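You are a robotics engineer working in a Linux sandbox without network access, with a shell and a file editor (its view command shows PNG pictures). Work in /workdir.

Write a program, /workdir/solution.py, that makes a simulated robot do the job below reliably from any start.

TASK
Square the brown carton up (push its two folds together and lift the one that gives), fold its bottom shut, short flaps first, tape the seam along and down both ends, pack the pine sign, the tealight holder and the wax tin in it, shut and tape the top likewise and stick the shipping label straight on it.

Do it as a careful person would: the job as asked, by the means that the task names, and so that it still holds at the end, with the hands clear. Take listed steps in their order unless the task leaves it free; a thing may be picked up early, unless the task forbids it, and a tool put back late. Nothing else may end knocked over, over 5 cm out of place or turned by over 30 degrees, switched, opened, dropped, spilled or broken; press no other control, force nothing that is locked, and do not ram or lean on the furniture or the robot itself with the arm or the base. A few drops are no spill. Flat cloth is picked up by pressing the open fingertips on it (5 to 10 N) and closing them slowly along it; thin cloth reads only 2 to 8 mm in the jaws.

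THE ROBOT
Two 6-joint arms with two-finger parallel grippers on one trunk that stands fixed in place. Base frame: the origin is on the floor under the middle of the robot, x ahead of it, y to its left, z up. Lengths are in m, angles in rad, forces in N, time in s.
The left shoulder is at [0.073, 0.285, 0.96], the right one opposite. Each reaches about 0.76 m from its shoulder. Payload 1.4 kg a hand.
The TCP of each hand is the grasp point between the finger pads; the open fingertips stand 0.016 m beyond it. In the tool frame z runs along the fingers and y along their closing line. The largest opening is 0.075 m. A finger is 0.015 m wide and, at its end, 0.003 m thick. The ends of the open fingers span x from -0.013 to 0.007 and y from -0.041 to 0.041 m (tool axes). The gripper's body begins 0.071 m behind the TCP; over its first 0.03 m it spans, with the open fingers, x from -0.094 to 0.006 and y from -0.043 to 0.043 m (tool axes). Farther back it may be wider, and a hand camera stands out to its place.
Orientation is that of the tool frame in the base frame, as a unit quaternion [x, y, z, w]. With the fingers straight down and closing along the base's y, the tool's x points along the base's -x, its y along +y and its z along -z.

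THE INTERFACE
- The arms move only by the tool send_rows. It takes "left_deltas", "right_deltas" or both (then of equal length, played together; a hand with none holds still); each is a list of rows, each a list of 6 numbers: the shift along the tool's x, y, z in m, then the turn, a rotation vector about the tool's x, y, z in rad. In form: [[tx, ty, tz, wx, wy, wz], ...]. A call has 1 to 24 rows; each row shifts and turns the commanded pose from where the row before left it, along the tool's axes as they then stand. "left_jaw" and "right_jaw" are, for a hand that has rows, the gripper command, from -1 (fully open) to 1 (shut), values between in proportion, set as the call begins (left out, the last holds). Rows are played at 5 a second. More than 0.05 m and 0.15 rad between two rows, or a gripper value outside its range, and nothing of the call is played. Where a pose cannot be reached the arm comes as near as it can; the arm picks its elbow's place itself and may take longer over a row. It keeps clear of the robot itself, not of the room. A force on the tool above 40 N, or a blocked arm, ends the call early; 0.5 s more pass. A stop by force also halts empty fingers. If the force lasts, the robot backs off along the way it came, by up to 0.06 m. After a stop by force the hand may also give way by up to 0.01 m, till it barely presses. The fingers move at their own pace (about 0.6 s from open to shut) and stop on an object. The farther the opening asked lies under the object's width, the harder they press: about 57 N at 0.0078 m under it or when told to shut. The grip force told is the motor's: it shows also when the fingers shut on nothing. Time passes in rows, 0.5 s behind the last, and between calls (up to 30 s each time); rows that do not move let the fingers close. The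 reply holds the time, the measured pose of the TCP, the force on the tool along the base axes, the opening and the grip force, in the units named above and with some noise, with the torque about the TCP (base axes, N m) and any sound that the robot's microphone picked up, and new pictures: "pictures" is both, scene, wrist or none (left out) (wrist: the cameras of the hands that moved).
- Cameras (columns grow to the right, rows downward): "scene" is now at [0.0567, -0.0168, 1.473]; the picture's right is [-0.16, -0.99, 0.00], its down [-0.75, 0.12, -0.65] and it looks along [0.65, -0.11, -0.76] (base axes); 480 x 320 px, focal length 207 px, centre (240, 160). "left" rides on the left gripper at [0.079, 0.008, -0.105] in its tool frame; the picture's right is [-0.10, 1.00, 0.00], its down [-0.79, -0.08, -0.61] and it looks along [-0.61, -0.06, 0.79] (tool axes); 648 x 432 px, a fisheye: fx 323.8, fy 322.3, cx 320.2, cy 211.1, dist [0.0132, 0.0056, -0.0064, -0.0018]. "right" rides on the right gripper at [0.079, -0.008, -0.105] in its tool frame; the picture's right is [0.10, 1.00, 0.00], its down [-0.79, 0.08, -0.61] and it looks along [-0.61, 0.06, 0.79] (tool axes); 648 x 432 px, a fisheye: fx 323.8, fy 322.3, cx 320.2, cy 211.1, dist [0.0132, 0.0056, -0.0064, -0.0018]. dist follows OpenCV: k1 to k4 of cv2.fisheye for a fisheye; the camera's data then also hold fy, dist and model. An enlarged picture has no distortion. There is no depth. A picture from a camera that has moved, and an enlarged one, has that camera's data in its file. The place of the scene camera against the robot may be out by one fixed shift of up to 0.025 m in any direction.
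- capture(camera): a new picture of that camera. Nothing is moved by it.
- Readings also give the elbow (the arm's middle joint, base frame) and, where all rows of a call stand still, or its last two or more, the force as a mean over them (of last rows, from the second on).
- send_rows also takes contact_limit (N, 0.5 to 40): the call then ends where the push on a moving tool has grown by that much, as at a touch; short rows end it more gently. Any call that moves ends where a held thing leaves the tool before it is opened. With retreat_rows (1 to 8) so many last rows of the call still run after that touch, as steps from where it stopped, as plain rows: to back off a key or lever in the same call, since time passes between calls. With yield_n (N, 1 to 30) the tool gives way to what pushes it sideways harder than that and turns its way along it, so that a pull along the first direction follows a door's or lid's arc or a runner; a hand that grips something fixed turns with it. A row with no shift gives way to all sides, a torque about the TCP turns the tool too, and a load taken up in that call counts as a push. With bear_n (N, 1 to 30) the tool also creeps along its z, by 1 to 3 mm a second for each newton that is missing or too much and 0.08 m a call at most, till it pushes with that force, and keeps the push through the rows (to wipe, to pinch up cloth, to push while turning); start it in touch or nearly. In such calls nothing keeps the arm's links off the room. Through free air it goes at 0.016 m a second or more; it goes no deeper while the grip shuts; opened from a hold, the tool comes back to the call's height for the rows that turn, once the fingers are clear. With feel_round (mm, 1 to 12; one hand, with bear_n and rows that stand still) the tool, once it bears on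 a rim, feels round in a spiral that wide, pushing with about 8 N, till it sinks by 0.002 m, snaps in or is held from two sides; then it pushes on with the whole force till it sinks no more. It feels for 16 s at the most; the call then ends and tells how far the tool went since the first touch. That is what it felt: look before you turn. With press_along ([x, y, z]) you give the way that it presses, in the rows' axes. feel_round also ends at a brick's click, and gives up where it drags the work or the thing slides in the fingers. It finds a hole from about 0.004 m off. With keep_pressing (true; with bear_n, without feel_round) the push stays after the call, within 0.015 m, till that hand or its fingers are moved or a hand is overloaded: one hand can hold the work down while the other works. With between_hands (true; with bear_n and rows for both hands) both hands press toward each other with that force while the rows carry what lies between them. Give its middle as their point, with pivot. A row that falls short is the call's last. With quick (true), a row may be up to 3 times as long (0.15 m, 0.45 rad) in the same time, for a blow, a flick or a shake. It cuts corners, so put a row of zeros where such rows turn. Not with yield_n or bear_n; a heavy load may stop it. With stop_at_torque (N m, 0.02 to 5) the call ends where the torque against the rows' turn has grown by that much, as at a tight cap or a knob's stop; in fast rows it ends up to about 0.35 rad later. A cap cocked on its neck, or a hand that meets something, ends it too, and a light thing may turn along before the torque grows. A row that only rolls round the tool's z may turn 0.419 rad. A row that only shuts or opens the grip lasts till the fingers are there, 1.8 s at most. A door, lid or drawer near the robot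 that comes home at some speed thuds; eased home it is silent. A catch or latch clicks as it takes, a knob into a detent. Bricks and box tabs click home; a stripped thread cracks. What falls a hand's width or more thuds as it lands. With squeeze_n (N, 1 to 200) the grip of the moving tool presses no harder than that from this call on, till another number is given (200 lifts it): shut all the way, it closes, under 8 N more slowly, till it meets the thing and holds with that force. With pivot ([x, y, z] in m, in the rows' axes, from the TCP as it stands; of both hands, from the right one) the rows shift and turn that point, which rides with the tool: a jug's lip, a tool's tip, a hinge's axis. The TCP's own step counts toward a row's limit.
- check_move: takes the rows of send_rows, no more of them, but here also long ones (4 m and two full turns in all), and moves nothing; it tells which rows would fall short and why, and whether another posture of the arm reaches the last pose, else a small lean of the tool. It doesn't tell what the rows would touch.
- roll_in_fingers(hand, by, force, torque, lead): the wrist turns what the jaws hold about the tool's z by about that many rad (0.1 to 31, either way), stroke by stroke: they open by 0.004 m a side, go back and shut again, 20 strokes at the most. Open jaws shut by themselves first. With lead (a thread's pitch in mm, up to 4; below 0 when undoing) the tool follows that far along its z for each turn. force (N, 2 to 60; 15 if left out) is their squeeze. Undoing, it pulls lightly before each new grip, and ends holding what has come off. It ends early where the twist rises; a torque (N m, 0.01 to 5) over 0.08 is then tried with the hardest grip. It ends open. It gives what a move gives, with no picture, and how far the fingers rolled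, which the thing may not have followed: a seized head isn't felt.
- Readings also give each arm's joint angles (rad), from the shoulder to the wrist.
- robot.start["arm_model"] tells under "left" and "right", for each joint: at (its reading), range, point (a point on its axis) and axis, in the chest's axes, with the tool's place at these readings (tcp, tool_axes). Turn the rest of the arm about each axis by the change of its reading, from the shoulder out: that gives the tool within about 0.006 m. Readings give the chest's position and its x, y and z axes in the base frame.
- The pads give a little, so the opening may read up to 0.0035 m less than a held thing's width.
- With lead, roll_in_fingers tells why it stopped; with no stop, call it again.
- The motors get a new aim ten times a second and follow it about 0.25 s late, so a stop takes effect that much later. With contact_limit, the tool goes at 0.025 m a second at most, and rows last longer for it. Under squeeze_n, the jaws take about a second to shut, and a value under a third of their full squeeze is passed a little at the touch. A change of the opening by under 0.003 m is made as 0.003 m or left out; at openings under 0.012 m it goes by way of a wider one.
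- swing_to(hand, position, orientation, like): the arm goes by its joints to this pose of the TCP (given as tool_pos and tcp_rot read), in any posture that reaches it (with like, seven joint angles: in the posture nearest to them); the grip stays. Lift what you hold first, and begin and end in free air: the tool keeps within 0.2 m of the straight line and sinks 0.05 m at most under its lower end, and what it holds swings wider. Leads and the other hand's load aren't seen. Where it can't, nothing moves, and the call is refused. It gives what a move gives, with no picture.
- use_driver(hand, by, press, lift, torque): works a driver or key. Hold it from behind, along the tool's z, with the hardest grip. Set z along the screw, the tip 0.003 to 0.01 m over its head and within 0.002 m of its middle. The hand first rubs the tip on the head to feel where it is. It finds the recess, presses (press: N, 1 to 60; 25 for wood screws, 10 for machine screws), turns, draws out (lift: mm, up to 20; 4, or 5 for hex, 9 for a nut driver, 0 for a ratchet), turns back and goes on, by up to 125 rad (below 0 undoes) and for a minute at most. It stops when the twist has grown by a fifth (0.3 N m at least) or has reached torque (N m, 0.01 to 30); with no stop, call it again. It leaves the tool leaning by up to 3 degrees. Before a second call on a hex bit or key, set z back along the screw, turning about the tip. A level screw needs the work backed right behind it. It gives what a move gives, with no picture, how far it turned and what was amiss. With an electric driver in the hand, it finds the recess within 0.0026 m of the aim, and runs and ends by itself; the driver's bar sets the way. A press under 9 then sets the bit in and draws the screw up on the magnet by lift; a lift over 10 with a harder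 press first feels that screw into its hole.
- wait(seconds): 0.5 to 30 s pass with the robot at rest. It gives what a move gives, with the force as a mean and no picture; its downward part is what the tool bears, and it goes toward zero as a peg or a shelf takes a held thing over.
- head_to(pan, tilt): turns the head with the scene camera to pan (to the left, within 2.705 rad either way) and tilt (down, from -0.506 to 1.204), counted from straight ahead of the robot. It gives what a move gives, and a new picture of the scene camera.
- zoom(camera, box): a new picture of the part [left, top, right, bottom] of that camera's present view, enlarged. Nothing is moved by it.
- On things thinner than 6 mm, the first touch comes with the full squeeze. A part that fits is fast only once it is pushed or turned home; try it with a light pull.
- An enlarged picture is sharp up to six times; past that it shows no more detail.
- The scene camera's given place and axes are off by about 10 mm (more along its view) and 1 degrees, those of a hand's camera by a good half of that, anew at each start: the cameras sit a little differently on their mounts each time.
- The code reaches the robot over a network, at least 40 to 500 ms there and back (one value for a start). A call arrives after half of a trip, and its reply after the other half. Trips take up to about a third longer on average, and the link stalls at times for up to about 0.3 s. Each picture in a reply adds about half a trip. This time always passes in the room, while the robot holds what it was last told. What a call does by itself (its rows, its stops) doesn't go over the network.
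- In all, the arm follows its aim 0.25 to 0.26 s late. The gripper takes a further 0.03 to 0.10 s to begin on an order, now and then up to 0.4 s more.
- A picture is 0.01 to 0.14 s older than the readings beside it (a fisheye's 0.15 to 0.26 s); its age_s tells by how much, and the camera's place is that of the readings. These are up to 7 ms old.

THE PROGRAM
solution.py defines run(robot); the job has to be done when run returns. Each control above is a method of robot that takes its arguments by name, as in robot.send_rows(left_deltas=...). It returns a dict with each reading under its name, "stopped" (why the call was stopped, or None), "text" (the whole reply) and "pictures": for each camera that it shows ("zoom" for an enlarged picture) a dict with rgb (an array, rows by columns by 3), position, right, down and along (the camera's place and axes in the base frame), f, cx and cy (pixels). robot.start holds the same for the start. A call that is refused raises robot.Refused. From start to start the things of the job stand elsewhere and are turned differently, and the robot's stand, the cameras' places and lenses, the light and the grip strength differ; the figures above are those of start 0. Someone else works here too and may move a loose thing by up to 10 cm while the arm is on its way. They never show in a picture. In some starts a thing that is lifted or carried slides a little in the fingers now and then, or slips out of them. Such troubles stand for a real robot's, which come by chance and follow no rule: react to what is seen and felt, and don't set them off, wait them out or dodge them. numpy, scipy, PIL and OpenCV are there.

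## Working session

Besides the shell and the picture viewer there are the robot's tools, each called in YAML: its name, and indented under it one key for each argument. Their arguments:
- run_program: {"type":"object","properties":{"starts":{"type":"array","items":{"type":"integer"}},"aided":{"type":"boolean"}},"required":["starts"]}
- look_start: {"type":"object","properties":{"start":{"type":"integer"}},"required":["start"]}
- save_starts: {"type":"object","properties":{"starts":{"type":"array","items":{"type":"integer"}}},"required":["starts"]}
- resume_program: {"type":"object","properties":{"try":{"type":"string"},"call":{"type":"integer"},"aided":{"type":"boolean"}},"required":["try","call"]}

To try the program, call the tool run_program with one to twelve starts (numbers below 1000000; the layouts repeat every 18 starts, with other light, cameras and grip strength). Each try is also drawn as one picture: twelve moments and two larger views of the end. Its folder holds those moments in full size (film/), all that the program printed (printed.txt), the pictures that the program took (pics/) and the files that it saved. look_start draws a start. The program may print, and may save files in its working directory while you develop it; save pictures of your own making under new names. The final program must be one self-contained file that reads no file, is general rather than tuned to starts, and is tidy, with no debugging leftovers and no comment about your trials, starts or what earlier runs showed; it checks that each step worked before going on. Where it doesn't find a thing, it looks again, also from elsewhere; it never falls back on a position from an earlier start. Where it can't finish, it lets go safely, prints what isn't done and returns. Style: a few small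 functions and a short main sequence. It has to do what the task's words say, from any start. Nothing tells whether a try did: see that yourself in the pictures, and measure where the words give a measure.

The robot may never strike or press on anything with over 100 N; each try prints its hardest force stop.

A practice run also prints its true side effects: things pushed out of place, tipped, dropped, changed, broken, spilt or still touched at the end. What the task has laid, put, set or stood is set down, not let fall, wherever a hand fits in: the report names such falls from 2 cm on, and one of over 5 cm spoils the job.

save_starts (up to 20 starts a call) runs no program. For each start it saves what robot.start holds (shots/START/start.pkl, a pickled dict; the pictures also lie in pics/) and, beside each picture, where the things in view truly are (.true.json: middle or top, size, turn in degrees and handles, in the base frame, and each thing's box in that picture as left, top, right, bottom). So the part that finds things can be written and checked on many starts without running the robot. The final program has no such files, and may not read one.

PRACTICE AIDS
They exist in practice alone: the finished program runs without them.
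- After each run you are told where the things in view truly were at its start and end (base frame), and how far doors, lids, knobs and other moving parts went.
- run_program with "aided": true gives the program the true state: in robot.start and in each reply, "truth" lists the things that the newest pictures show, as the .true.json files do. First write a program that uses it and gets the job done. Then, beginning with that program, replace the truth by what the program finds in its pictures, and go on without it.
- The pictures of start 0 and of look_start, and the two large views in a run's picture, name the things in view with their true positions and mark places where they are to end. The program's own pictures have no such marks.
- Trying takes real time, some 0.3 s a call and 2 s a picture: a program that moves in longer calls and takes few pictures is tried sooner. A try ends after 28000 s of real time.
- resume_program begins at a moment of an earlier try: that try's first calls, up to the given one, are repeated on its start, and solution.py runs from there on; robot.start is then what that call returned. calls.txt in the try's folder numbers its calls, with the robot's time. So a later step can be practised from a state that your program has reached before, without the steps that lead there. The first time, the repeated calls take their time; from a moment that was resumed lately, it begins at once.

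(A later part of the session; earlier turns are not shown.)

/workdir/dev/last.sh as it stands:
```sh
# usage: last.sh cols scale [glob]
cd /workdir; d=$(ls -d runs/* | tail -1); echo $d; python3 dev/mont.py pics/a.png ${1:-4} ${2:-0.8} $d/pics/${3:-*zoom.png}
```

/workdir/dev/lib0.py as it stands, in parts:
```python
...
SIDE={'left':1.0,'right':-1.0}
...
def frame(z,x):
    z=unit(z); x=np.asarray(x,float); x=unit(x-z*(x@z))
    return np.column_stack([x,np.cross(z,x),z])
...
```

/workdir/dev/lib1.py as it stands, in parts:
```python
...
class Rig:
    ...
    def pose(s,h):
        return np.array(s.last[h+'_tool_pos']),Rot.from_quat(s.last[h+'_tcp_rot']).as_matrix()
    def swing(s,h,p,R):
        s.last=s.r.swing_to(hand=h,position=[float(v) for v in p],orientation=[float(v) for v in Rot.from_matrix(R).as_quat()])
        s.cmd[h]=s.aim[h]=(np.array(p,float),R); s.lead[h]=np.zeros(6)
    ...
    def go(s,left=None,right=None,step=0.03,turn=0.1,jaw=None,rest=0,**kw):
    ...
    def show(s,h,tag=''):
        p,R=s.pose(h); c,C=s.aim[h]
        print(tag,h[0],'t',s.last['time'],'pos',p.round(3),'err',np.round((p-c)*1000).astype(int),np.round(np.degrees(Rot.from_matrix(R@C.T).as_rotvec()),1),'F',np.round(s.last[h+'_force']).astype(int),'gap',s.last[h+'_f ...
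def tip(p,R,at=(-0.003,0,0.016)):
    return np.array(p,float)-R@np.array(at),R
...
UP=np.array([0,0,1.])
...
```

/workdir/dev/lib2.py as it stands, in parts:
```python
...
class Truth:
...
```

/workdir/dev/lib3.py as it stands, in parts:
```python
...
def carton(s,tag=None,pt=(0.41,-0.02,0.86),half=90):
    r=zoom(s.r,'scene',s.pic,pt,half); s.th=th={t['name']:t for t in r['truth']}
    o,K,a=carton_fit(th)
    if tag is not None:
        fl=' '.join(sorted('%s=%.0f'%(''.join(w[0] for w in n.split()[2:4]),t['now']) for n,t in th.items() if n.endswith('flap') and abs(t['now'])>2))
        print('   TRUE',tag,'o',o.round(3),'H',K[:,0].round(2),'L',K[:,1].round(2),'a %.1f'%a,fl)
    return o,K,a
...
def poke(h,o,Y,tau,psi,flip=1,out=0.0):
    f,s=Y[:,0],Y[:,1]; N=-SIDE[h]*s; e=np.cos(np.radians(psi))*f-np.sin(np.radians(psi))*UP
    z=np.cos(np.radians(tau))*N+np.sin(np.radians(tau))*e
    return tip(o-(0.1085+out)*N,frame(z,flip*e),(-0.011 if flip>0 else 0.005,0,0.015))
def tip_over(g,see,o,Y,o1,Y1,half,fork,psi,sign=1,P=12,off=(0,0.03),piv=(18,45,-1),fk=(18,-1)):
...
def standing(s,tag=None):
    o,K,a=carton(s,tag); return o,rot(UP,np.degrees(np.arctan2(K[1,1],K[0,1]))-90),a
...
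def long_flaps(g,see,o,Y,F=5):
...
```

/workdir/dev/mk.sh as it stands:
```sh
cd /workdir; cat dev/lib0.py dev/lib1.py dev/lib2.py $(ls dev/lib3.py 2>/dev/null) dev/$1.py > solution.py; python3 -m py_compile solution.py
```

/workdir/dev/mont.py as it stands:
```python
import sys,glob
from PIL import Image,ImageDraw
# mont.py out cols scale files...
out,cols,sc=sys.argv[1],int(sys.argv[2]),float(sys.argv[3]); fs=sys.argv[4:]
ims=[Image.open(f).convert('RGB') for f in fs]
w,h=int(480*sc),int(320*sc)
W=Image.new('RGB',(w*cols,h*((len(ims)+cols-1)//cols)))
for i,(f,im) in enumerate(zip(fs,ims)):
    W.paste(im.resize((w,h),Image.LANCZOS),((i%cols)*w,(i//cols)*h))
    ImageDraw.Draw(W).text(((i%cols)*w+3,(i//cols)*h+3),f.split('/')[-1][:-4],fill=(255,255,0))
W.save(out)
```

View /workdir/pics/a.png

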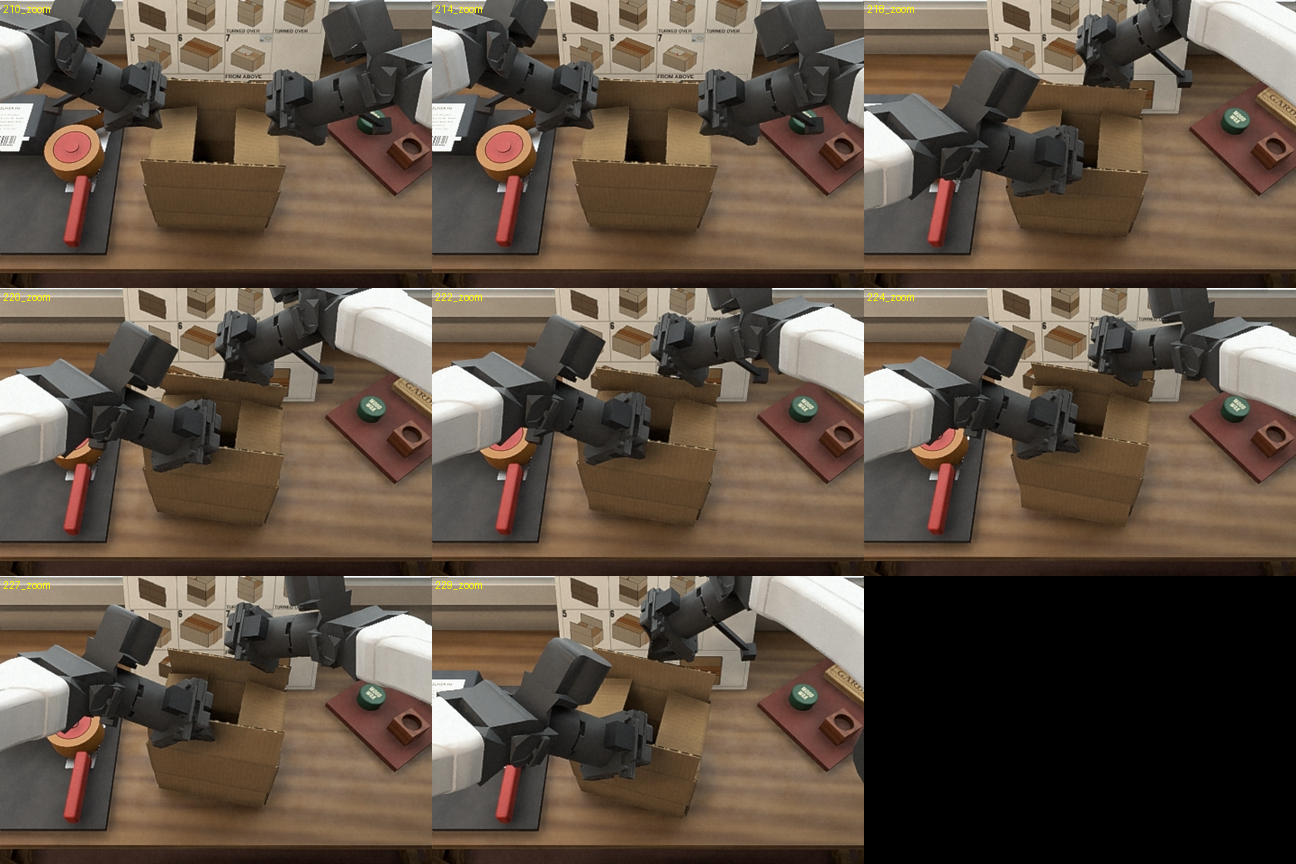

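```bash
cd /workdir; cat > dev/e22.py <<'EOF'
def deep(g,see,o,Y,top=160):
    f,s=Y[:,0],Y[:,1]
    def at(h,th,r=0.05,out=0.0,F=0):
        N=-SIDE[h]*s; t=np.radians(th); d=np.cos(t)*UP+np.sin(t)*N; n=np.sin(t)*UP-np.cos(t)*N
        P=o+0.047*UP-0.1068*N+r*d+(0.002+out)*n+0.005*f
        R=poke(h,o,Y,np.interp(th,[0,90,135,160],[40,50,60,76]),82,1)[1]
        return (*tip(P,R,(0.003,0,0.016)),-F*n)
    both=lambda *a,**k: {h:at(h,*a,**k) for h in SIDE}
    way=lambda *ps: {h:[p[h] for p in ps] for h in SIDE}
    g.go(**both(60),jaw=1)
    g.go(**way(*[both(t,F=3) for t in (75,90,105,120,135)]),step=0.01,rest=1); see.carton(135); g.show('left'); g.show('right')
    g.go(**way(*[both(t,0.045,F=4) for t in (148,top)]),step=0.01,rest=2); see.carton(top); g.show('left'); g.show('right')
    g.go(**way(*[both(t) for t in (148,135,120,105,90,75)],both(45,0.06,0.03)),step=0.012,rest=1); see.carton('back')
def run(robot):
    g=Rig(robot); see=Truth(robot)
    for h in SIDE: g.swing(h,*g.pose(h))
    o,Y,a=see.standing('start')
    deep(g,see,o,Y)
    o,Y,a=see.standing()
    if min(see.th['brown carton %s bottom flap'%k]['now'] for k in ('left','right'))<84: return
    long_flaps(g,see,o,Y)
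EOF
sh dev/mk.sh e22
```

```text
(no output)
```

resume_program:
  try: "044_start1"
  call: 172
  aided: true

```text
start 1: the program ran to its end; ended at 292 s after 26 calls; force stops 0; side effects: order carton back bottom is still touched; picture: runs/046_start1/film.png
truly, at the start (base frame, m): pine sign middle [0.591, -0.479, 0.764], turned -143.0 degrees; brown carton inside top [0.385, 0.045, 0.818], turned -90.0 degrees; tealight holder middle [0.481, -0.409, 0.775], turned -149.0 degrees; wax tin middle [0.562, -0.354, 0.769], turned -145.0 degrees; shipping label middle [0.505, 0.407, 0.83], turned -90.0 degrees; brown carton left bottom flap middle [0.345, 0.075, 0.748], turned to 0.0 degrees (shut 90.0, open 0.0); brown carton front bottom flap middle [0.341, 0.045, 0.742], turned to 0.0 degrees (shut 90.0, open 0.0); brown carton left wall middle [0.43, 0.075, 0.748], turned to 2.0 degrees (shut 90.0, open 0.0); red tape gun middle [0.434, 0.267, 0.784], turned 0.0 degrees; brown carton left top flap middle [0.515, 0.075, 0.748], turned to 0.0 degrees (shut 90.0, open 0.0); brown carton back bottom flap middle [0.341, -0.105, 0.751], turned to 0.0 degrees (shut 90.0, open 0.0); brown carton front top flap middle [0.519, 0.045, 0.742], turned to 0.0 degrees (shut 90.0, open 0.0); brown carton back wall middle [0.43, -0.105, 0.751], turned to 178.0 degrees (shut 90.0, open 0.0); brown carton right bottom flap middle [0.345, -0.135, 0.744], turned to -0.0 degrees (shut 90.0, open 0.0); black work board middle [0.44, 0.335, 0.747], turned -90.0 degrees; brown carton right wall middle [0.43, -0.135, 0.744], turned to 2.0 degrees (shut 90.0, open 0.0)
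truly, at the end (base frame, m): brown carton middle [0.387, 0.009, 0.876], turned -102.0 degrees; pine sign middle [0.591, -0.479, 0.764], turned -143.0 degrees; brown carton inside top [0.464, -0.008, 0.915], turned -102.0 degrees; tealight holder middle [0.481, -0.409, 0.775], turned -149.0 degrees; wax tin middle [0.562, -0.354, 0.769], turned -145.0 degrees; shipping label middle [0.505, 0.407, 0.83], turned -90.0 degrees; brown carton back bottom flap middle [0.516, -0.025, 0.947], turned to 40.7 degrees (shut 90.0, open 0.0); brown carton front bottom flap middle [0.395, 0.007, 0.964], turned to 3.2 degrees (shut 90.0, open 0.0); brown carton left bottom flap middle [0.477, 0.056, 0.917], turned to 89.9 degrees (shut 90.0, open 0.0); brown carton right bottom flap middle [0.451, -0.078, 0.918], turned to 88.3 degrees (shut 90.0, open 0.0); brown carton back wall middle [0.535, -0.029, 0.865], turned to 92.2 degrees (shut 90.0, open 0.0); brown carton left wall middle [0.484, 0.094, 0.871], turned to 87.8 degrees (shut 90.0, open 0.0); brown carton right wall middle [0.438, -0.115, 0.871], turned to 87.8 degrees (shut 90.0, open 0.0); brown carton front top flap middle [0.38, 0.01, 0.787], turned to -1.1 degrees (shut 90.0, open 0.0); brown carton back top flap middle [0.525, -0.027, 0.777], turned to 6.6 degrees (shut 90.0, open 0.0); brown carton left top flap middle [0.478, 0.094, 0.786], turned to 1.4 degrees (shut 90.0, open 0.0)
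truly, parts that move: brown carton left bottom flap turns from 90 (shut) to 0 (open) degrees: 0 at the start, 0 to 165.6 on the way, 89.9 at the end; brown carton front bottom flap turns from 90 (shut) to 0 (open) degrees: 0 at the start, 0 to 15.3 on the way, 3.2 at the end; brown carton left wall turns from 90 (shut) to 0 (open) degrees: 2 at the start, 2 to 92.4 on the way, 87.8 at the end; brown carton left top flap turns from 90 (shut) to 0 (open) degrees: 0 at the start, 0 to 1.4 on the way, 1.4 at the end; brown carton back bottom flap turns from 90 (shut) to 0 (open) degrees: 0 at the start, 0 to 80.2 on the way, 40.7 at the end; brown carton front top flap turns from 90 (shut) to 0 (open) degrees: 0 at the start, -11.5 to 0.6 on the way, -1.1 at the end; brown carton back wall turns from 90 (shut) to 0 (open) degrees: 178 at the start, 87.6 to 178 on the way, 92.2 at the end; brown carton right bottom flap turns from 90 (shut) to 0 (open) degrees: -0 at the start, -0 to 164.8 on the way, 88.3 at the end
   TRUE start o [ 0.403 -0.003  0.866] H [-0.  0. -1.] L [0.05 1.   0.  ] a 88.9 lb=75 rb=77
   TRUE 135 o [ 0.403 -0.003  0.866] H [-0.  0. -1.] L [0.05 1.   0.  ] a 89.0 lb=144 rb=138
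 l t 269.5 pos [0.408 0.072 0.897] err [-2  0  2] [-0.4  0.3 -0.2] F [ 0 -1  4] gap 0.0
 r t 269.5 pos [ 0.4   -0.081  0.895] err [-2 -2  1] [-0.4  0.2 -0.4] F [-4 -1  2] gap 0.0
   TRUE 160 o [ 0.402 -0.001  0.866] H [-0.  0. -1.] L [ 0.05  1.   -0.  ] a 88.5 lb=166 rb=165
 l t 271.3 pos [0.408 0.086 0.888] err [-3 -1  1] [-0.3  0.7 -0.4] F [-8  2 -1] gap 0.0
 r t 271.3 pos [ 0.402 -0.096  0.888] err [ 0 -2  1] [-0.3 -0.3 -0.1] F [-6 -2 -1] gap 0.0
   TRUE back o [ 0.402 -0.001  0.866] H [ 0. -0. -1.] L [ 0.05  1.   -0.  ] a 88.5 lb=90 rb=88
   TRUE touch o [ 0.396 -0.001  0.866] H [-0.  0. -1.] L [0.07 1.   0.  ] a 88.2 lb=90 rb=88
   TRUE 30 o [ 0.404 -0.007  0.866] H [-0.  0. -1.] L [0.2  0.98 0.  ] a 92.5 bb=23 fb=12 lb=90 rb=88
 l t 282.6 pos [0.336 0.016 0.978] err [-11   2  -3] [ 0.1  3.  -0.5] F [-14   5   1] gap 0.0
 r t 282.6 pos [ 0.464 -0.025  0.974] err [11 -9 -7] [-1.5 -1.5 -1.2] F [13  0  4] gap 0.0
   TRUE 60 o [ 0.408 -0.008  0.866] H [-0.  0. -1.] L [0.2  0.98 0.  ] a 92.4 bb=32 bt=5 fb=15 ft=-4 lb=90 rb=88
 l t 284.7 pos [0.337 0.014 0.951] err [-35  -3  -7] [-0.   7.7 -2.9] F [-10   0  10] gap 0.0
 r t 284.7 pos [ 0.459 -0.026  0.967] err [31 -7  8] [-0.3 -7.  -2.2] F [14  0  6] gap 0.0
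   TRUE 90 o [ 0.433 -0.01   0.864] H [-0.01  0.   -1.  ] L [ 0.14  0.99 -0.  ] a 87.4 bb=80 bt=18 fb=15 ft=-12 lb=90 rb=90
 l t 286.7 pos [0.357 0.017 0.942] err [-25 -15  13] [-2.9  3.  -4.9] F [-5 -2 16] gap 0.0
 r t 286.7 pos [ 0.448 -0.032  0.942] err [30  2 12] [ 1.  -8.  -0.8] F [8 3 5] gap 0.0
   TRUE hard o [ 0.441 -0.01   0.864] H [-0.02  0.   -1.  ] L [ 0.13  0.99 -0.  ] a 87.9 bb=41 bt=18 fb=13 ft=-7 lb=90 rb=89
 l t 288.0 pos [0.365 0.016 0.943] err [-18 -16  13] [-3.4  1.  -4.9] F [-5 -2 20] gap 0.0
 r t 288.0 pos [ 0.427 -0.041  0.924] err [ 9 -7 -6] [-1.2 -2.3 -0.8] F [7 3 7] gap 0.0
   TRUE back o [ 0.461 -0.01   0.871] H [-0.07  0.01 -1.  ] L [ 0.21  0.98 -0.  ] a 87.9 bb=41 bt=7 fb=3 lb=90 rb=88
```

```bash
cd /workdir; sh dev/last.sh 3 0.95; ls runs/046_start1/film; cat runs/046_start1/calls.txt | tail -28 | cut -c1-150
```

```text
runs/046_start1
00_263s.png
01_263s.png
02_264s.png
03_264s.png
04_264s.png
05_264s.png
06_278s.png
07_278s.png
08_278s.png
09_278s.png
10_292s.png
11_292s.png
171 262.9 s send_rows
172 263.0 s zoom
173 264.1 s head_to
174 264.9 s swing_to
175 265.6 s swing_to
176 265.7 s zoom
177 266.7 s send_rows
178 269.5 s send_rows
179 269.5 s zoom
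180 271.3 s send_rows
181 271.4 s zoom
182 275.5 s send_rows
183 275.6 s zoom
184 275.7 s zoom
185 276.6 s send_rows
186 278.2 s send_rows
187 280.6 s send_rows
188 280.6 s zoom
189 282.6 s send_rows
190 282.7 s zoom
191 284.7 s send_rows
192 284.7 s zoom
193 286.7 s send_rows
194 286.8 s zoom
195 288.0 s send_rows
196 288.0 s zoom
197 291.8 s send_rows
198 291.9 s zoom
```

View /workdir/pics/a.png

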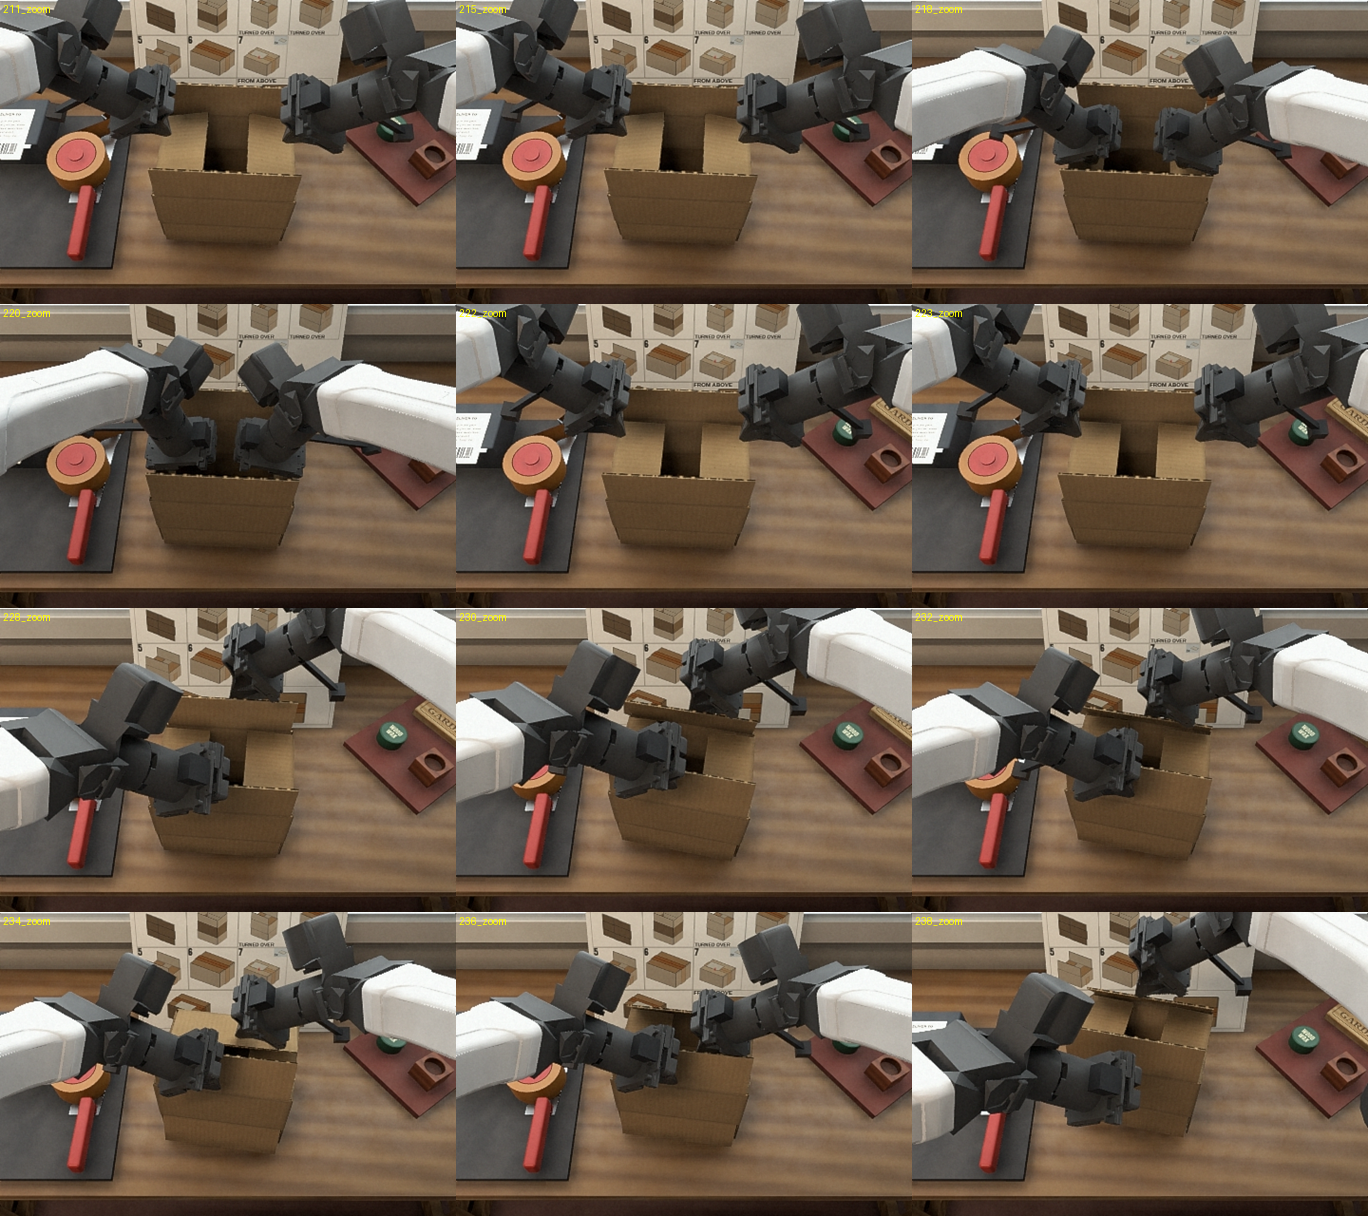

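```bash
cd /workdir; cat > dev/e22.py <<'EOF'
def deep(g,see,o,Y,top=178):
    f,s=Y[:,0],Y[:,1]
    def at(h,th,r=0.05,out=0.0,F=0):
        N=-SIDE[h]*s; t=np.radians(th); d=np.cos(t)*UP+np.sin(t)*N; n=np.sin(t)*UP-np.cos(t)*N
        P=o+0.047*UP-0.1068*N+r*d+(0.002+out)*n+0.005*f
        R=poke(h,o,Y,np.interp(th,[0,90,135,150,180],[40,50,58,64,92]),82,1)[1]
        return (*tip(P,R,(0.005,0,0.016)),-F*n)
    both=lambda *a,**k: {h:at(h,*a,**k) for h in SIDE}
    way=lambda *ps: {h:[p[h] for p in ps] for h in SIDE}
    g.go(**both(60),jaw=1)
    g.go(**way(*[both(t,F=3) for t in (75,90,105,120,135,150)]),step=0.01)
    for a,b in (('left','right'),('right','left')):
        g.go(**way(*[{a:at(a,t,0.045,F=4),b:at(b,150,0.045,F=4)} for t in (165,top)]),step=0.01,rest=2); see.carton(top); g.show('left'); g.show('right')
        g.go(**way(*[{a:at(a,t,0.045,F=3),b:at(b,150,0.045,F=3)} for t in (165,150)]),step=0.01)
    g.go(**way(*[both(t) for t in (135,120,105,90,75)],both(45,0.06,0.03)),step=0.012,rest=1); see.carton('back')
def long_flaps(g,see,o,Y,F=3):
    f,s=Y[:,0],Y[:,1]
    def at(h,th,r=0.06,out=0.0,F=0,z=0):
        N=SIDE[h]*f; t=np.radians(th); d=np.cos(t)*UP+np.sin(t)*N; n=np.sin(t)*UP-np.cos(t)*N
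        P=o+(0.051+z)*UP-0.0768*N+r*d+(0.002+out+0.012*np.cos(t)**2)*n+SIDE[h]*s*np.interp(th,[50,90],[0,0.02])
        R=poke(h,o,Y,42,75 if h=='left' else 85,1)[1]
        return (*tip(P,R,(0.0,0,0.016)),-F*n)
    both=lambda *a,**k: {h:at(h,*a,**k) for h in SIDE}
    way=lambda *ps: {h:[p[h] for p in ps] for h in SIDE}
    g.go(**{h:(g.aim[h][0]+0.05*UP,g.aim[h][1]) for h in SIDE})
    g.go(**both(0,out=0.015,z=0.045),jaw=1)
    g.go(**way(both(0,out=0.015),both(0)),step=0.008,rest=1); see.carton('touch')
    for ths in ((15,),(30,),(45,),(60,),(75,),(90,)):
        g.go(**way(*[both(t,F=min(F,t/15)) for t in ths]),step=0.008,rest=1); see.carton(ths[-1]); g.show('left'); g.show('right')
        if min(see.th['brown carton %s bottom flap'%k]['now'] for k in ('front','back'))<ths[-1]-35: return
    g.go(**both(90,F=7),step=0.008,rest=1); see.carton('hard'); g.show('left'); g.show('right')
def run(robot):
    g=Rig(robot); see=Truth(robot)
    for h in SIDE: g.swing(h,*g.pose(h))
    o,Y,a=see.standing('start')
    deep(g,see,o,Y)
    o,Y,a=see.standing()
    if min(see.th['brown carton %s bottom flap'%k]['now'] for k in ('left','right'))<91: return
    long_flaps(g,see,o,Y)
EOF
sh dev/mk.sh e22
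```

```text
(no output)
```

resume_program:
  try: "044_start1"
  call: 172
  aided: true

```text
start 1: the program ran to its end; ended at 311 s after 27 calls; force stops 0; side effects: order carton front bottom is still touched; picture: runs/047_start1/film.png
truly, at the start (base frame, m): pine sign middle [0.591, -0.479, 0.764], turned -143.0 degrees; brown carton inside top [0.385, 0.045, 0.818], turned -90.0 degrees; tealight holder middle [0.481, -0.409, 0.775], turned -149.0 degrees; wax tin middle [0.562, -0.354, 0.769], turned -145.0 degrees; shipping label middle [0.505, 0.407, 0.83], turned -90.0 degrees; brown carton left bottom flap middle [0.345, 0.075, 0.748], turned to 0.0 degrees (shut 90.0, open 0.0); brown carton front bottom flap middle [0.341, 0.045, 0.742], turned to 0.0 degrees (shut 90.0, open 0.0); brown carton left wall middle [0.43, 0.075, 0.748], turned to 2.0 degrees (shut 90.0, open 0.0); red tape gun middle [0.434, 0.267, 0.784], turned 0.0 degrees; brown carton left top flap middle [0.515, 0.075, 0.748], turned to 0.0 degrees (shut 90.0, open 0.0); brown carton back bottom flap middle [0.341, -0.105, 0.751], turned to 0.0 degrees (shut 90.0, open 0.0); brown carton front top flap middle [0.519, 0.045, 0.742], turned to 0.0 degrees (shut 90.0, open 0.0); brown carton back wall middle [0.43, -0.105, 0.751], turned to 178.0 degrees (shut 90.0, open 0.0); brown carton right bottom flap middle [0.345, -0.135, 0.744], turned to -0.0 degrees (shut 90.0, open 0.0); black work board middle [0.44, 0.335, 0.747], turned -90.0 degrees; brown carton right wall middle [0.43, -0.135, 0.744], turned to 2.0 degrees (shut 90.0, open 0.0)
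truly, at the end (base frame, m): brown carton middle [0.369, 0.005, 0.866], turned -122.0 degrees; pine sign middle [0.591, -0.479, 0.764], turned -143.0 degrees; brown carton inside top [0.434, -0.035, 0.911], turned -122.0 degrees; tealight holder middle [0.481, -0.409, 0.775], turned -149.0 degrees; wax tin middle [0.562, -0.354, 0.769], turned -145.0 degrees; shipping label middle [0.505, 0.407, 0.83], turned -90.0 degrees; brown carton front bottom flap middle [0.369, 0.005, 0.955], turned to 1.3 degrees (shut 90.0, open 0.0); brown carton left bottom flap middle [0.467, 0.021, 0.91], turned to 94.4 degrees (shut 90.0, open 0.0); brown carton right bottom flap middle [0.397, -0.097, 0.911], turned to 93.6 degrees (shut 90.0, open 0.0); brown carton right wall middle [0.376, -0.129, 0.866], turned to 87.4 degrees (shut 90.0, open 0.0); brown carton back bottom flap middle [0.505, -0.087, 0.954], turned to -16.9 degrees (shut 90.0, open 0.0); brown carton left wall middle [0.489, 0.053, 0.866], turned to 87.4 degrees (shut 90.0, open 0.0); brown carton back wall middle [0.496, -0.081, 0.866], turned to 92.6 degrees (shut 90.0, open 0.0); brown carton front top flap middle [0.368, 0.005, 0.778], turned to -0.2 degrees (shut 90.0, open 0.0); brown carton right top flap middle [0.375, -0.13, 0.782], turned to -1.1 degrees (shut 90.0, open 0.0); brown carton left top flap middle [0.488, 0.052, 0.782], turned to 1.0 degrees (shut 90.0, open 0.0)
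truly, parts that move: brown carton left bottom flap turns from 90 (shut) to 0 (open) degrees: 0 at the start, 0 to 155.1 on the way, 94.4 at the end; brown carton front bottom flap turns from 90 (shut) to 0 (open) degrees: 0 at the start, -7 to 1.4 on the way, 1.3 at the end; brown carton left wall turns from 90 (shut) to 0 (open) degrees: 2 at the start, 2 to 95.3 on the way, 87.4 at the end; brown carton left top flap turns from 90 (shut) to 0 (open) degrees: 0 at the start, 0 to 1.2 on the way, 1 at the end; brown carton back bottom flap turns from 90 (shut) to 0 (open) degrees: 0 at the start, -28.2 to 1 on the way, -16.9 at the end; brown carton front top flap turns from 90 (shut) to 0 (open) degrees: 0 at the start, -0.2 to 3.2 on the way, -0.2 at the end; brown carton back wall turns from 90 (shut) to 0 (open) degrees: 178 at the start, 84.7 to 178 on the way, 92.6 at the end; brown carton right bottom flap turns from 90 (shut) to 0 (open) degrees: -0 at the start, -0 to 152.8 on the way, 93.6 at the end
   TRUE start o [ 0.403 -0.003  0.866] H [-0.  0. -1.] L [0.05 1.   0.  ] a 88.9 lb=75 rb=77
   TRUE 178 o [0.411 0.01  0.868] H [ 0.   -0.01 -1.  ] L [-0.14  0.99 -0.01] a 95.1 lb=152 rb=152
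 l t 278.2 pos [0.427 0.082 0.903] err [ 15 -23  18] [-4.5 -4.7 -1.3] F [ 8 -9  6] gap 0.0
 r t 278.2 pos [ 0.409 -0.083  0.895] err [7 6 3] [ 1.2 -1.5  0.7] F [ 1  5 -2] gap 0.0
TEXT ['right hand out of reach, approached as far as the arm can: row 15 (row 15: joint 6 at its end (1 is at the shoulder); short by 0.002 m and 0.052 rad)']
TEXT ['right hand out of reach, approached as far as the arm can: row 1 (row 1: joint 6 at its end (1 is at the shoulder); short by 0.002 m and 0.07 rad)']
   TRUE 178 o [ 0.4   -0.001  0.866] H [-0. -0. -1.] L [ 0.36  0.93 -0.  ] a 85.3 fb=-4 ft=3 lb=153 rb=147
 l t 290.9 pos [0.408 0.082 0.887] err [-3  0 -5] [ 0.3  0.6 -0.1] F [ 6 -8  3] gap 0.0
 r t 290.9 pos [ 0.404 -0.094  0.888] err [ 3 17  3] [  18.    10.8 -112.9] F [6 9 2] gap 0.0
   TRUE back o [ 0.41  -0.03   0.866] H [-0.  0. -1.] L [ 0.46  0.89 -0.  ] a 87.4 bb=-17 lb=102 rb=102
   TRUE touch o [ 0.41  -0.03   0.866] H [-0.  0. -1.] L [ 0.46  0.89 -0.  ] a 87.4 bb=-17 lb=102 rb=102
   TRUE 15 o [ 0.417 -0.033  0.866] H [-0.  0. -1.] L [0.47 0.88 0.  ] a 87.4 bb=-17 lb=95 rb=95
 l t 309.3 pos [0.35  0.015 0.99 ] err [ 3 -1  1] [-0.1 -0.7 -0.1] F [-10   2  -3] gap 0.0
 r t 309.3 pos [ 0.395 -0.226  0.982] err [ -75 -152   -8] [  13.3    0.6 -116. ] F [-5 -6 -2] gap 0.0
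   TRUE 30 o [ 0.432 -0.038  0.866] H [-0.  0. -1.] L [0.53 0.85 0.  ] a 87.6 bb=-17 lb=94 rb=94
 l t 310.8 pos [0.365 0.008 0.984] err [ 2  0 -1] [-0.  -0.7 -0.2] F [-10   2  -2] gap 0.0
 r t 310.8 pos [ 0.409 -0.213  0.979] err [ -44 -147   -7] [  13.3    0.9 -115.4] F [-6 -6 -2] gap 0.0
```

```bash
cd /workdir; python3 - <<'EOF'
s=open('dev/lib3.py').read()
s=s.replace("return tip(o-(0.1085+out)*N,frame(z,flip*e),","return tip(o-(0.1085+out)*N,frame(z,flip*(np.cos(np.radians(tau))*e-np.sin(np.radians(tau))*N)),")
open('dev/lib3.py','w').write(s)
s=open('dev/e22.py').read()
s=s.replace("[40,50,58,64,92]","[40,50,58,64,89]")
open('dev/e22.py','w').write(s)
EOF
sh dev/mk.sh e22
```

```text
(no output)
```

resume_program:
  try: "044_start1"
  call: 172
  aided: true

```text
start 1: the program ran to its end; ended at 292 s after 27 calls; force stops 0; side effects: order carton back bottom is still touched; order carton front bottom is still touched; picture: runs/048_start1/film.png
truly, at the start (base frame, m): pine sign middle [0.591, -0.479, 0.764], turned -143.0 degrees; brown carton inside top [0.385, 0.045, 0.818], turned -90.0 degrees; tealight holder middle [0.481, -0.409, 0.775], turned -149.0 degrees; wax tin middle [0.562, -0.354, 0.769], turned -145.0 degrees; shipping label middle [0.505, 0.407, 0.83], turned -90.0 degrees; brown carton left bottom flap middle [0.345, 0.075, 0.748], turned to 0.0 degrees (shut 90.0, open 0.0); brown carton front bottom flap middle [0.341, 0.045, 0.742], turned to 0.0 degrees (shut 90.0, open 0.0); brown carton left wall middle [0.43, 0.075, 0.748], turned to 2.0 degrees (shut 90.0, open 0.0); red tape gun middle [0.434, 0.267, 0.784], turned 0.0 degrees; brown carton left top flap middle [0.515, 0.075, 0.748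], turned to 0.0 degrees (shut 90.0, open 0.0); brown carton back bottom flap middle [0.341, -0.105, 0.751], turned to 0.0 degrees (shut 90.0, open 0.0); brown carton front top flap middle [0.519, 0.045, 0.742], turned to 0.0 degrees (shut 90.0, open 0.0); brown carton back wall middle [0.43, -0.105, 0.751], turned to 178.0 degrees (shut 90.0, open 0.0); brown carton right bottom flap middle [0.345, -0.135, 0.744], turned to -0.0 degrees (shut 90.0, open 0.0); black work board middle [0.44, 0.335, 0.747], turned -90.0 degrees; brown carton right wall middle [0.43, -0.135, 0.744], turned to 2.0 degrees (shut 90.0, open 0.0)
truly, at the end (base frame, m): brown carton middle [0.333, 0.008, 0.866], turned -104.0 degrees; pine sign middle [0.591, -0.479, 0.764], turned -143.0 degrees; brown carton inside top [0.407, -0.011, 0.911], turned -104.0 degrees; tealight holder middle [0.481, -0.409, 0.775], turned -149.0 degrees; wax tin middle [0.562, -0.354, 0.769], turned -145.0 degrees; brown carton front bottom flap middle [0.341, 0.006, 0.954], turned to 12.9 degrees (shut 90.0, open 0.0); brown carton back bottom flap middle [0.465, -0.019, 0.95], turned to 29.6 degrees (shut 90.0, open 0.0); brown carton right bottom flap middle [0.39, -0.074, 0.908], turned to 97.2 degrees (shut 90.0, open 0.0); brown carton left bottom flap middle [0.427, 0.059, 0.91], turned to 94.2 degrees (shut 90.0, open 0.0); brown carton back wall middle [0.483, -0.023, 0.866], turned to 87.6 degrees (shut 90.0, open 0.0); brown carton left wall middle [0.435, 0.096, 0.866], turned to 92.4 degrees (shut 90.0, open 0.0); brown carton right wall middle [0.382, -0.111, 0.866], turned to 92.4 degrees (shut 90.0, open 0.0); brown carton front top flap middle [0.332, 0.009, 0.778], turned to -2.2 degrees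 (shut 90.0, open 0.0); brown carton back top flap middle [0.482, -0.023, 0.778], turned to 2.8 degrees (shut 90.0, open 0.0); brown carton left top flap middle [0.435, 0.095, 0.781], turned to 1.2 degrees (shut 90.0, open 0.0); brown carton right top flap middle [0.382, -0.111, 0.781], turned to -0.0 degrees (shut 90.0, open 0.0)
truly, parts that move: brown carton left bottom flap turns from 90 (shut) to 0 (open) degrees: 0 at the start, 0 to 172 on the way, 94.2 at the end; brown carton front bottom flap turns from 90 (shut) to 0 (open) degrees: 0 at the start, 0 to 12.9 on the way, 12.9 at the end; brown carton left wall turns from 90 (shut) to 0 (open) degrees: 2 at the start, 2 to 92.4 on the way, 92.4 at the end; brown carton left top flap turns from 90 (shut) to 0 (open) degrees: 0 at the start, 0 to 1.2 on the way, 1.2 at the end; brown carton back bottom flap turns from 90 (shut) to 0 (open) degrees: 0 at the start, 0 to 29.6 on the way, 29.6 at the end; brown carton front top flap turns from 90 (shut) to 0 (open) degrees: 0 at the start, -2.2 to 0.6 on the way, -2.2 at the end; brown carton back wall turns from 90 (shut) to 0 (open) degrees: 178 at the start, 87.6 to 178 on the way, 87.6 at the end; brown carton right bottom flap turns from 90 (shut) to 0 (open) degrees: -0 at the start, -0 to 172 on the way, 97.2 at the end
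   TRUE start o [ 0.403 -0.003  0.866] H [-0.  0. -1.] L [0.05 1.   0.  ] a 88.9 lb=75 rb=77
   TRUE 178 o [ 0.402 -0.002  0.867] H [ 0. -0. -1.] L [ 0.07  1.   -0.  ] a 88.9 lb=172 rb=153
 l t 271.6 pos [0.411 0.087 0.89 ] err [ 0 -8  5] [-2.3 -0.3 -0.5] F [-8  2 -1] gap 0.0
 r t 271.6 pos [ 0.4   -0.09   0.888] err [-2 -1 -4] [-0.6  0.5  0.1] F [-2  4 -4] gap 0.0
   TRUE 178 o [ 0.404 -0.001  0.868] H [-0.   -0.02 -1.  ] L [ 0.04  1.   -0.02] a 86.0 lb=155 rb=172
 l t 275.2 pos [0.409 0.079 0.887] err [-2 -3 -5] [-0.3  0.4 -0.6] F [ 6 -8  3] gap 0.0
 r t 275.2 pos [ 0.403 -0.099  0.885] err [2 3 1] [ 1.3 -0.6 -0. ] F [-6 -1 -2] gap 0.0
   TRUE back o [0.402 0.001 0.866] H [-0. -0. -1.] L [ 0.07  1.   -0.  ] a 87.5 lb=101 rb=102
   TRUE touch o [0.399 0.001 0.866] H [ 0.  0. -1.] L [0.08 1.   0.  ] a 87.3 lb=97 rb=97
   TRUE 15 o [ 0.397 -0.     0.866] H [ 0.  0. -1.] L [0.15 0.99 0.  ] a 90.1 bb=6 fb=4 lb=94 rb=97
 l t 287.4 pos [0.32  0.021 0.985] err [-6  3 -4] [ 0.5  1.4 -0.1] F [-10   4  -3] gap 0.0
 r t 287.4 pos [ 0.481 -0.021  0.979] err [  7  -5 -10] [-1.1 -0.1 -0.7] F [14  2  3] gap 0.0
   TRUE 30 o [ 0.401 -0.003  0.866] H [-0.  0. -1.] L [0.2  0.98 0.  ] a 91.4 bb=15 fb=8 lb=94 rb=97
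 l t 288.9 pos [0.329 0.019 0.98 ] err [-15   2  -5] [ 0.4  3.3 -0.9] F [-12   3  -1] gap 0.0
 r t 288.9 pos [ 0.472 -0.022  0.978] err [15 -8 -8] [-1.1 -2.  -1.5] F [14  1  3] gap 0.0
   TRUE 45 o [ 0.407 -0.007  0.866] H [-0.  0. -1.] L [0.25 0.97 0.  ] a 92.4 bb=25 fb=11 lb=94 rb=97
 l t 290.3 pos [0.337 0.016 0.969] err [-23   1  -6] [ 0.2  5.4 -1.4] F [-14   5   1] gap 0.0
 r t 290.3 pos [ 0.464 -0.024  0.973] err [ 23 -11  -3] [-1.2 -4.3 -2.5] F [14  0  4] gap 0.0
   TRUE 60 o [ 0.408 -0.007  0.866] H [-0.  0. -1.] L [0.25 0.97 0.  ] a 92.5 bb=30 bt=3 fb=13 ft=-2 lb=94 rb=97
 l t 291.8 pos [0.338 0.017 0.956] err [-35  -3  -5] [-0.2  7.5 -2.7] F [-13   2   5] gap 0.0
 r t 291.8 pos [ 0.461 -0.025  0.97 ] err [34 -7  8] [-0.2 -7.2 -2.7] F [14  1  5] gap 0.0
```

```bash
cd /workdir; grep -n "" runs/048_start1/calls.txt | tail -22 | cut -c1-60; cat > dev/e23.py <<'EOF'
def long_flaps(g,see,o,Y):
    f,s=Y[:,0],Y[:,1]
    def at(h,th,r=0.062,out=0.0,F=0,z=0):
        N=SIDE[h]*f; t=np.radians(th); d=np.cos(t)*UP+np.sin(t)*N; n=np.sin(t)*UP-np.cos(t)*N
        P=o+(0.051+z)*UP-0.0768*N+r*d+(0.002+out+0.012*np.cos(t)**2)*n+SIDE[h]*s*np.interp(th,[50,90],[0,0.02])
        R=poke(h,o,Y,45,88,1)[1]
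        return (*tip(P,R,(0.0,0,0.016)),-F*n)
    both=lambda *a,**k: {h:at(h,*a,**k) for h in SIDE}
    way=lambda *ps: {h:[p[h] for p in ps] for h in SIDE}
    g.go(**{h:(g.aim[h][0]+0.05*UP,g.aim[h][1]) for h in SIDE})
    g.go(**both(0,out=0.015,z=0.045),jaw=1)
    g.go(**way(both(0,out=0.015),both(0)),step=0.008,rest=1); see.carton('touch')
    for t in (15,30,45,60,75,90):
        g.go(**both(t,F=3+t/8),step=0.008,rest=1); see.carton(t); g.show('left'); g.show('right')
        if min(see.th['brown carton %s bottom flap'%k]['now'] for k in ('front','back'))<t-35: return
    g.go(**both(90,F=18),step=0.008,rest=1); see.carton('hard'); g.show('left'); g.show('right')
def run(robot):
    g=Rig(robot); see=Truth(robot)
    for h in SIDE: g.swing(h,*g.pose(h))
    o,Y,a=see.standing('start')
    long_flaps(g,see,o,Y)
EOF
sh dev/mk.sh e23
```

```text
178:178 269.7 s send_rows
179:179 271.6 s send_rows
180:180 271.7 s zoom
181:181 273.3 s send_rows
182:182 275.2 s send_rows
183:183 275.3 s zoom
184:184 277.0 s send_rows
185:185 280.8 s send_rows
186:186 280.8 s zoom
187:187 280.9 s zoom
188:188 281.9 s send_rows
189:189 283.6 s send_rows
190:190 286.0 s send_rows
191:191 286.1 s zoom
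192:192 287.4 s send_rows
193:193 287.5 s zoom
194:194 288.9 s send_rows
195:195 288.9 s zoom
196:196 290.3 s send_rows
197:197 290.4 s zoom
198:198 291.8 s send_rows
199:199 291.8 s zoom
```

resume_program:
  try: "048_start1"
  call: 186
  aided: true

```text
start 1: the program ran to its end; ended at 298 s after 22 calls; force stops 0; side effects: order carton back bottom is still touched; order carton front bottom is still touched; picture: runs/049_start1/film.png
truly, at the start (base frame, m): pine sign middle [0.591, -0.479, 0.764], turned -143.0 degrees; brown carton inside top [0.385, 0.045, 0.818], turned -90.0 degrees; tealight holder middle [0.481, -0.409, 0.775], turned -149.0 degrees; wax tin middle [0.562, -0.354, 0.769], turned -145.0 degrees; shipping label middle [0.505, 0.407, 0.83], turned -90.0 degrees; brown carton left bottom flap middle [0.345, 0.075, 0.748], turned to 0.0 degrees (shut 90.0, open 0.0); brown carton front bottom flap middle [0.341, 0.045, 0.742], turned to 0.0 degrees (shut 90.0, open 0.0); brown carton left wall middle [0.43, 0.075, 0.748], turned to 2.0 degrees (shut 90.0, open 0.0); red tape gun middle [0.434, 0.267, 0.784], turned 0.0 degrees; brown carton left top flap middle [0.515, 0.075, 0.748], turned to 0.0 degrees (shut 90.0, open 0.0); brown carton back bottom flap middle [0.341, -0.105, 0.751], turned to 0.0 degrees (shut 90.0, open 0.0); brown carton front top flap middle [0.519, 0.045, 0.742], turned to 0.0 degrees (shut 90.0, open 0.0); brown carton back wall middle [0.43, -0.105, 0.751], turned to 178.0 degrees (shut 90.0, open 0.0); brown carton right bottom flap middle [0.345, -0.135, 0.744], turned to -0.0 degrees (shut 90.0, open 0.0); black work board middle [0.44, 0.335, 0.747], turned -90.0 degrees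; brown carton right wall middle [0.43, -0.135, 0.744], turned to 2.0 degrees (shut 90.0, open 0.0)
truly, at the end (base frame, m): brown carton middle [0.316, 0.025, 0.866], turned -103.0 degrees; brown carton inside top [0.391, 0.008, 0.911], turned -103.0 degrees; tealight holder middle [0.481, -0.409, 0.775], turned -149.0 degrees; wax tin middle [0.562, -0.354, 0.769], turned -145.0 degrees; shipping label middle [0.505, 0.407, 0.83], turned -90.0 degrees; brown carton back bottom flap middle [0.427, -0.007, 0.917], turned to 90.5 degrees (shut 90.0, open 0.0); brown carton front bottom flap middle [0.353, 0.016, 0.916], turned to 90.5 degrees (shut 90.0, open 0.0); brown carton left bottom flap middle [0.404, 0.072, 0.91], turned to 94.3 degrees (shut 90.0, open 0.0); brown carton right bottom flap middle [0.376, -0.063, 0.908], turned to 97.2 degrees (shut 90.0, open 0.0); brown carton back wall middle [0.464, -0.016, 0.866], turned to 92.6 degrees (shut 90.0, open 0.0); brown carton left wall middle [0.414, 0.109, 0.866], turned to 87.4 degrees (shut 90.0, open 0.0); brown carton right wall middle [0.366, -0.1, 0.866], turned to 87.4 degrees (shut 90.0, open 0.0); brown carton back top flap middle [0.467, -0.017, 0.778], turned to -4.0 degrees (shut 90.0, open 0.0); brown carton front top flap middle [0.32, 0.024, 0.777], turned to 6.3 degrees (shut 90.0, open 0.0); brown carton left top flap middle [0.414, 0.108, 0.781], turned to 1.2 degrees (shut 90.0, open 0.0); brown carton right top flap middle [0.366, -0.1, 0.781], turned to -0.0 degrees (shut 90.0, open 0.0)
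truly, parts that move: brown carton left bottom flap turns from 90 (shut) to 0 (open) degrees: 0 at the start, 0 to 172 on the way, 94.3 at the end; brown carton front bottom flap turns from 90 (shut) to 0 (open) degrees: 0 at the start, 0 to 90.5 on the way, 90.5 at the end; brown carton left wall turns from 90 (shut) to 0 (open) degrees: 2 at the start, 2 to 92.4 on the way, 87.4 at the end; brown carton left top flap turns from 90 (shut) to 0 (open) degrees: 0 at the start, 0 to 1.2 on the way, 1.2 at the end; brown carton back bottom flap turns from 90 (shut) to 0 (open) degrees: 0 at the start, 0 to 90.5 on the way, 90.5 at the end; brown carton front top flap turns from 90 (shut) to 0 (open) degrees: 0 at the start, -0.2 to 6.3 on the way, 6.3 at the end; brown carton back wall turns from 90 (shut) to 0 (open) degrees: 178 at the start, 87.6 to 178 on the way, 92.6 at the end; brown carton right bottom flap turns from 90 (shut) to 0 (open) degrees: -0 at the start, -0 to 172 on the way, 97.2 at the end
   TRUE start o [0.402 0.001 0.866] H [-0. -0. -1.] L [ 0.07  1.   -0.  ] a 87.5 lb=101 rb=102
   TRUE touch o [0.4   0.001 0.866] H [-0. -0. -1.] L [ 0.08  1.   -0.  ] a 87.3 lb=98 rb=98
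   TRUE 15 o [ 0.398 -0.     0.866] H [-0. -0. -1.] L [ 0.22  0.97 -0.  ] a 92.4 bb=12 fb=9 lb=95 rb=97
 l t 289.9 pos [0.331 0.021 0.989] err [ 2  4 -3] [ 1.  -0.4  0.7] F [-12   4  -3] gap 0.0
 r t 289.9 pos [ 0.469 -0.02   0.978] err [ -6  -5 -14] [-1.3  3.2 -0.3] F [16  1  4] gap 0.0
   TRUE 30 o [ 0.398 -0.001  0.866] H [-0. -0. -1.] L [ 0.22  0.97 -0.  ] a 92.1 bb=17 fb=20 lb=94 rb=97
 l t 291.3 pos [0.342 0.02  0.986] err [-6  4 -2] [0.9 1.6 0.4] F [-15   4   0] gap 0.0
 r t 291.3 pos [ 0.461 -0.02   0.976] err [  5  -6 -12] [-1.6 -0.1 -0.6] F [17  3  5] gap 0.0
   TRUE 45 o [ 0.394 -0.001  0.866] H [ 0.  0. -1.] L [0.22 0.97 0.  ] a 91.3 bb=38 fb=51 ft=3 lb=94 rb=97
 l t 292.8 pos [0.36  0.016 0.97 ] err [-4  1 -9] [1.  1.3 0.2] F [-13   1   2] gap 0.0
 r t 292.8 pos [ 0.442 -0.019  0.967] err [  3  -6 -11] [-1.6 -0.  -0.7] F [14  2  6] gap 0.0
   TRUE 60 o [ 0.394 -0.001  0.866] H [ 0.  0. -1.] L [0.22 0.97 0.  ] a 91.3 bb=54 fb=68 ft=3 lb=94 rb=97
 l t 294.2 pos [0.364 0.017 0.954] err [-14  -2 -10] [ 1.6  0.4 -3.4] F [-18   3   4] gap 0.0
 r t 294.2 pos [ 0.439 -0.023  0.952] err [ 13  -6 -12] [-1.5 -0.4 -3.5] F [18  3  8] gap 0.0
   TRUE 75 o [0.397 0.003 0.866] H [-0. -0. -1.] L [ 0.22  0.97 -0.  ] a 87.4 bb=90 fb=90 lb=94 rb=97
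 l t 295.7 pos [0.367 0.026 0.935] err [-19   0 -12] [ 0.7  4.1 -2.2] F [-4 -3 12] gap 0.0
 r t 295.7 pos [ 0.428 -0.034  0.932] err [ 10 -10 -15] [-2.5 -1.2 -1.6] F [8 2 7] gap 0.0
   TRUE 90 o [0.39  0.005 0.866] H [ 0. -0. -1.] L [0.22 0.97 0.  ] a 87.3 bb=90 bt=-4 fb=90 ft=6 lb=94 rb=97
 l t 297.1 pos [0.387 0.029 0.934] err [-2 -4  3] [-2.   0.9 -1. ] F [ 2 -1 19] gap 0.0
 r t 297.1 pos [ 0.422 -0.035  0.93 ] err [ 8 -4 -1] [-1.1 -2.2 -1. ] F [ 6  3 15] gap 0.0
   TRUE hard o [0.39  0.005 0.866] H [ 0. -0. -1.] L [0.22 0.97 0.  ] a 87.3 bb=90 bt=-4 fb=90 ft=6 lb=94 rb=97
 l t 298.4 pos [0.385 0.03  0.931] err [-4 -4  0] [-1.8  1.3 -0.9] F [ 0 -1 21] gap 0.0
 r t 298.4 pos [ 0.421 -0.036  0.928] err [ 7 -5 -3] [-1.3 -2.1 -1. ] F [ 3  2 16] gap 0.0
```

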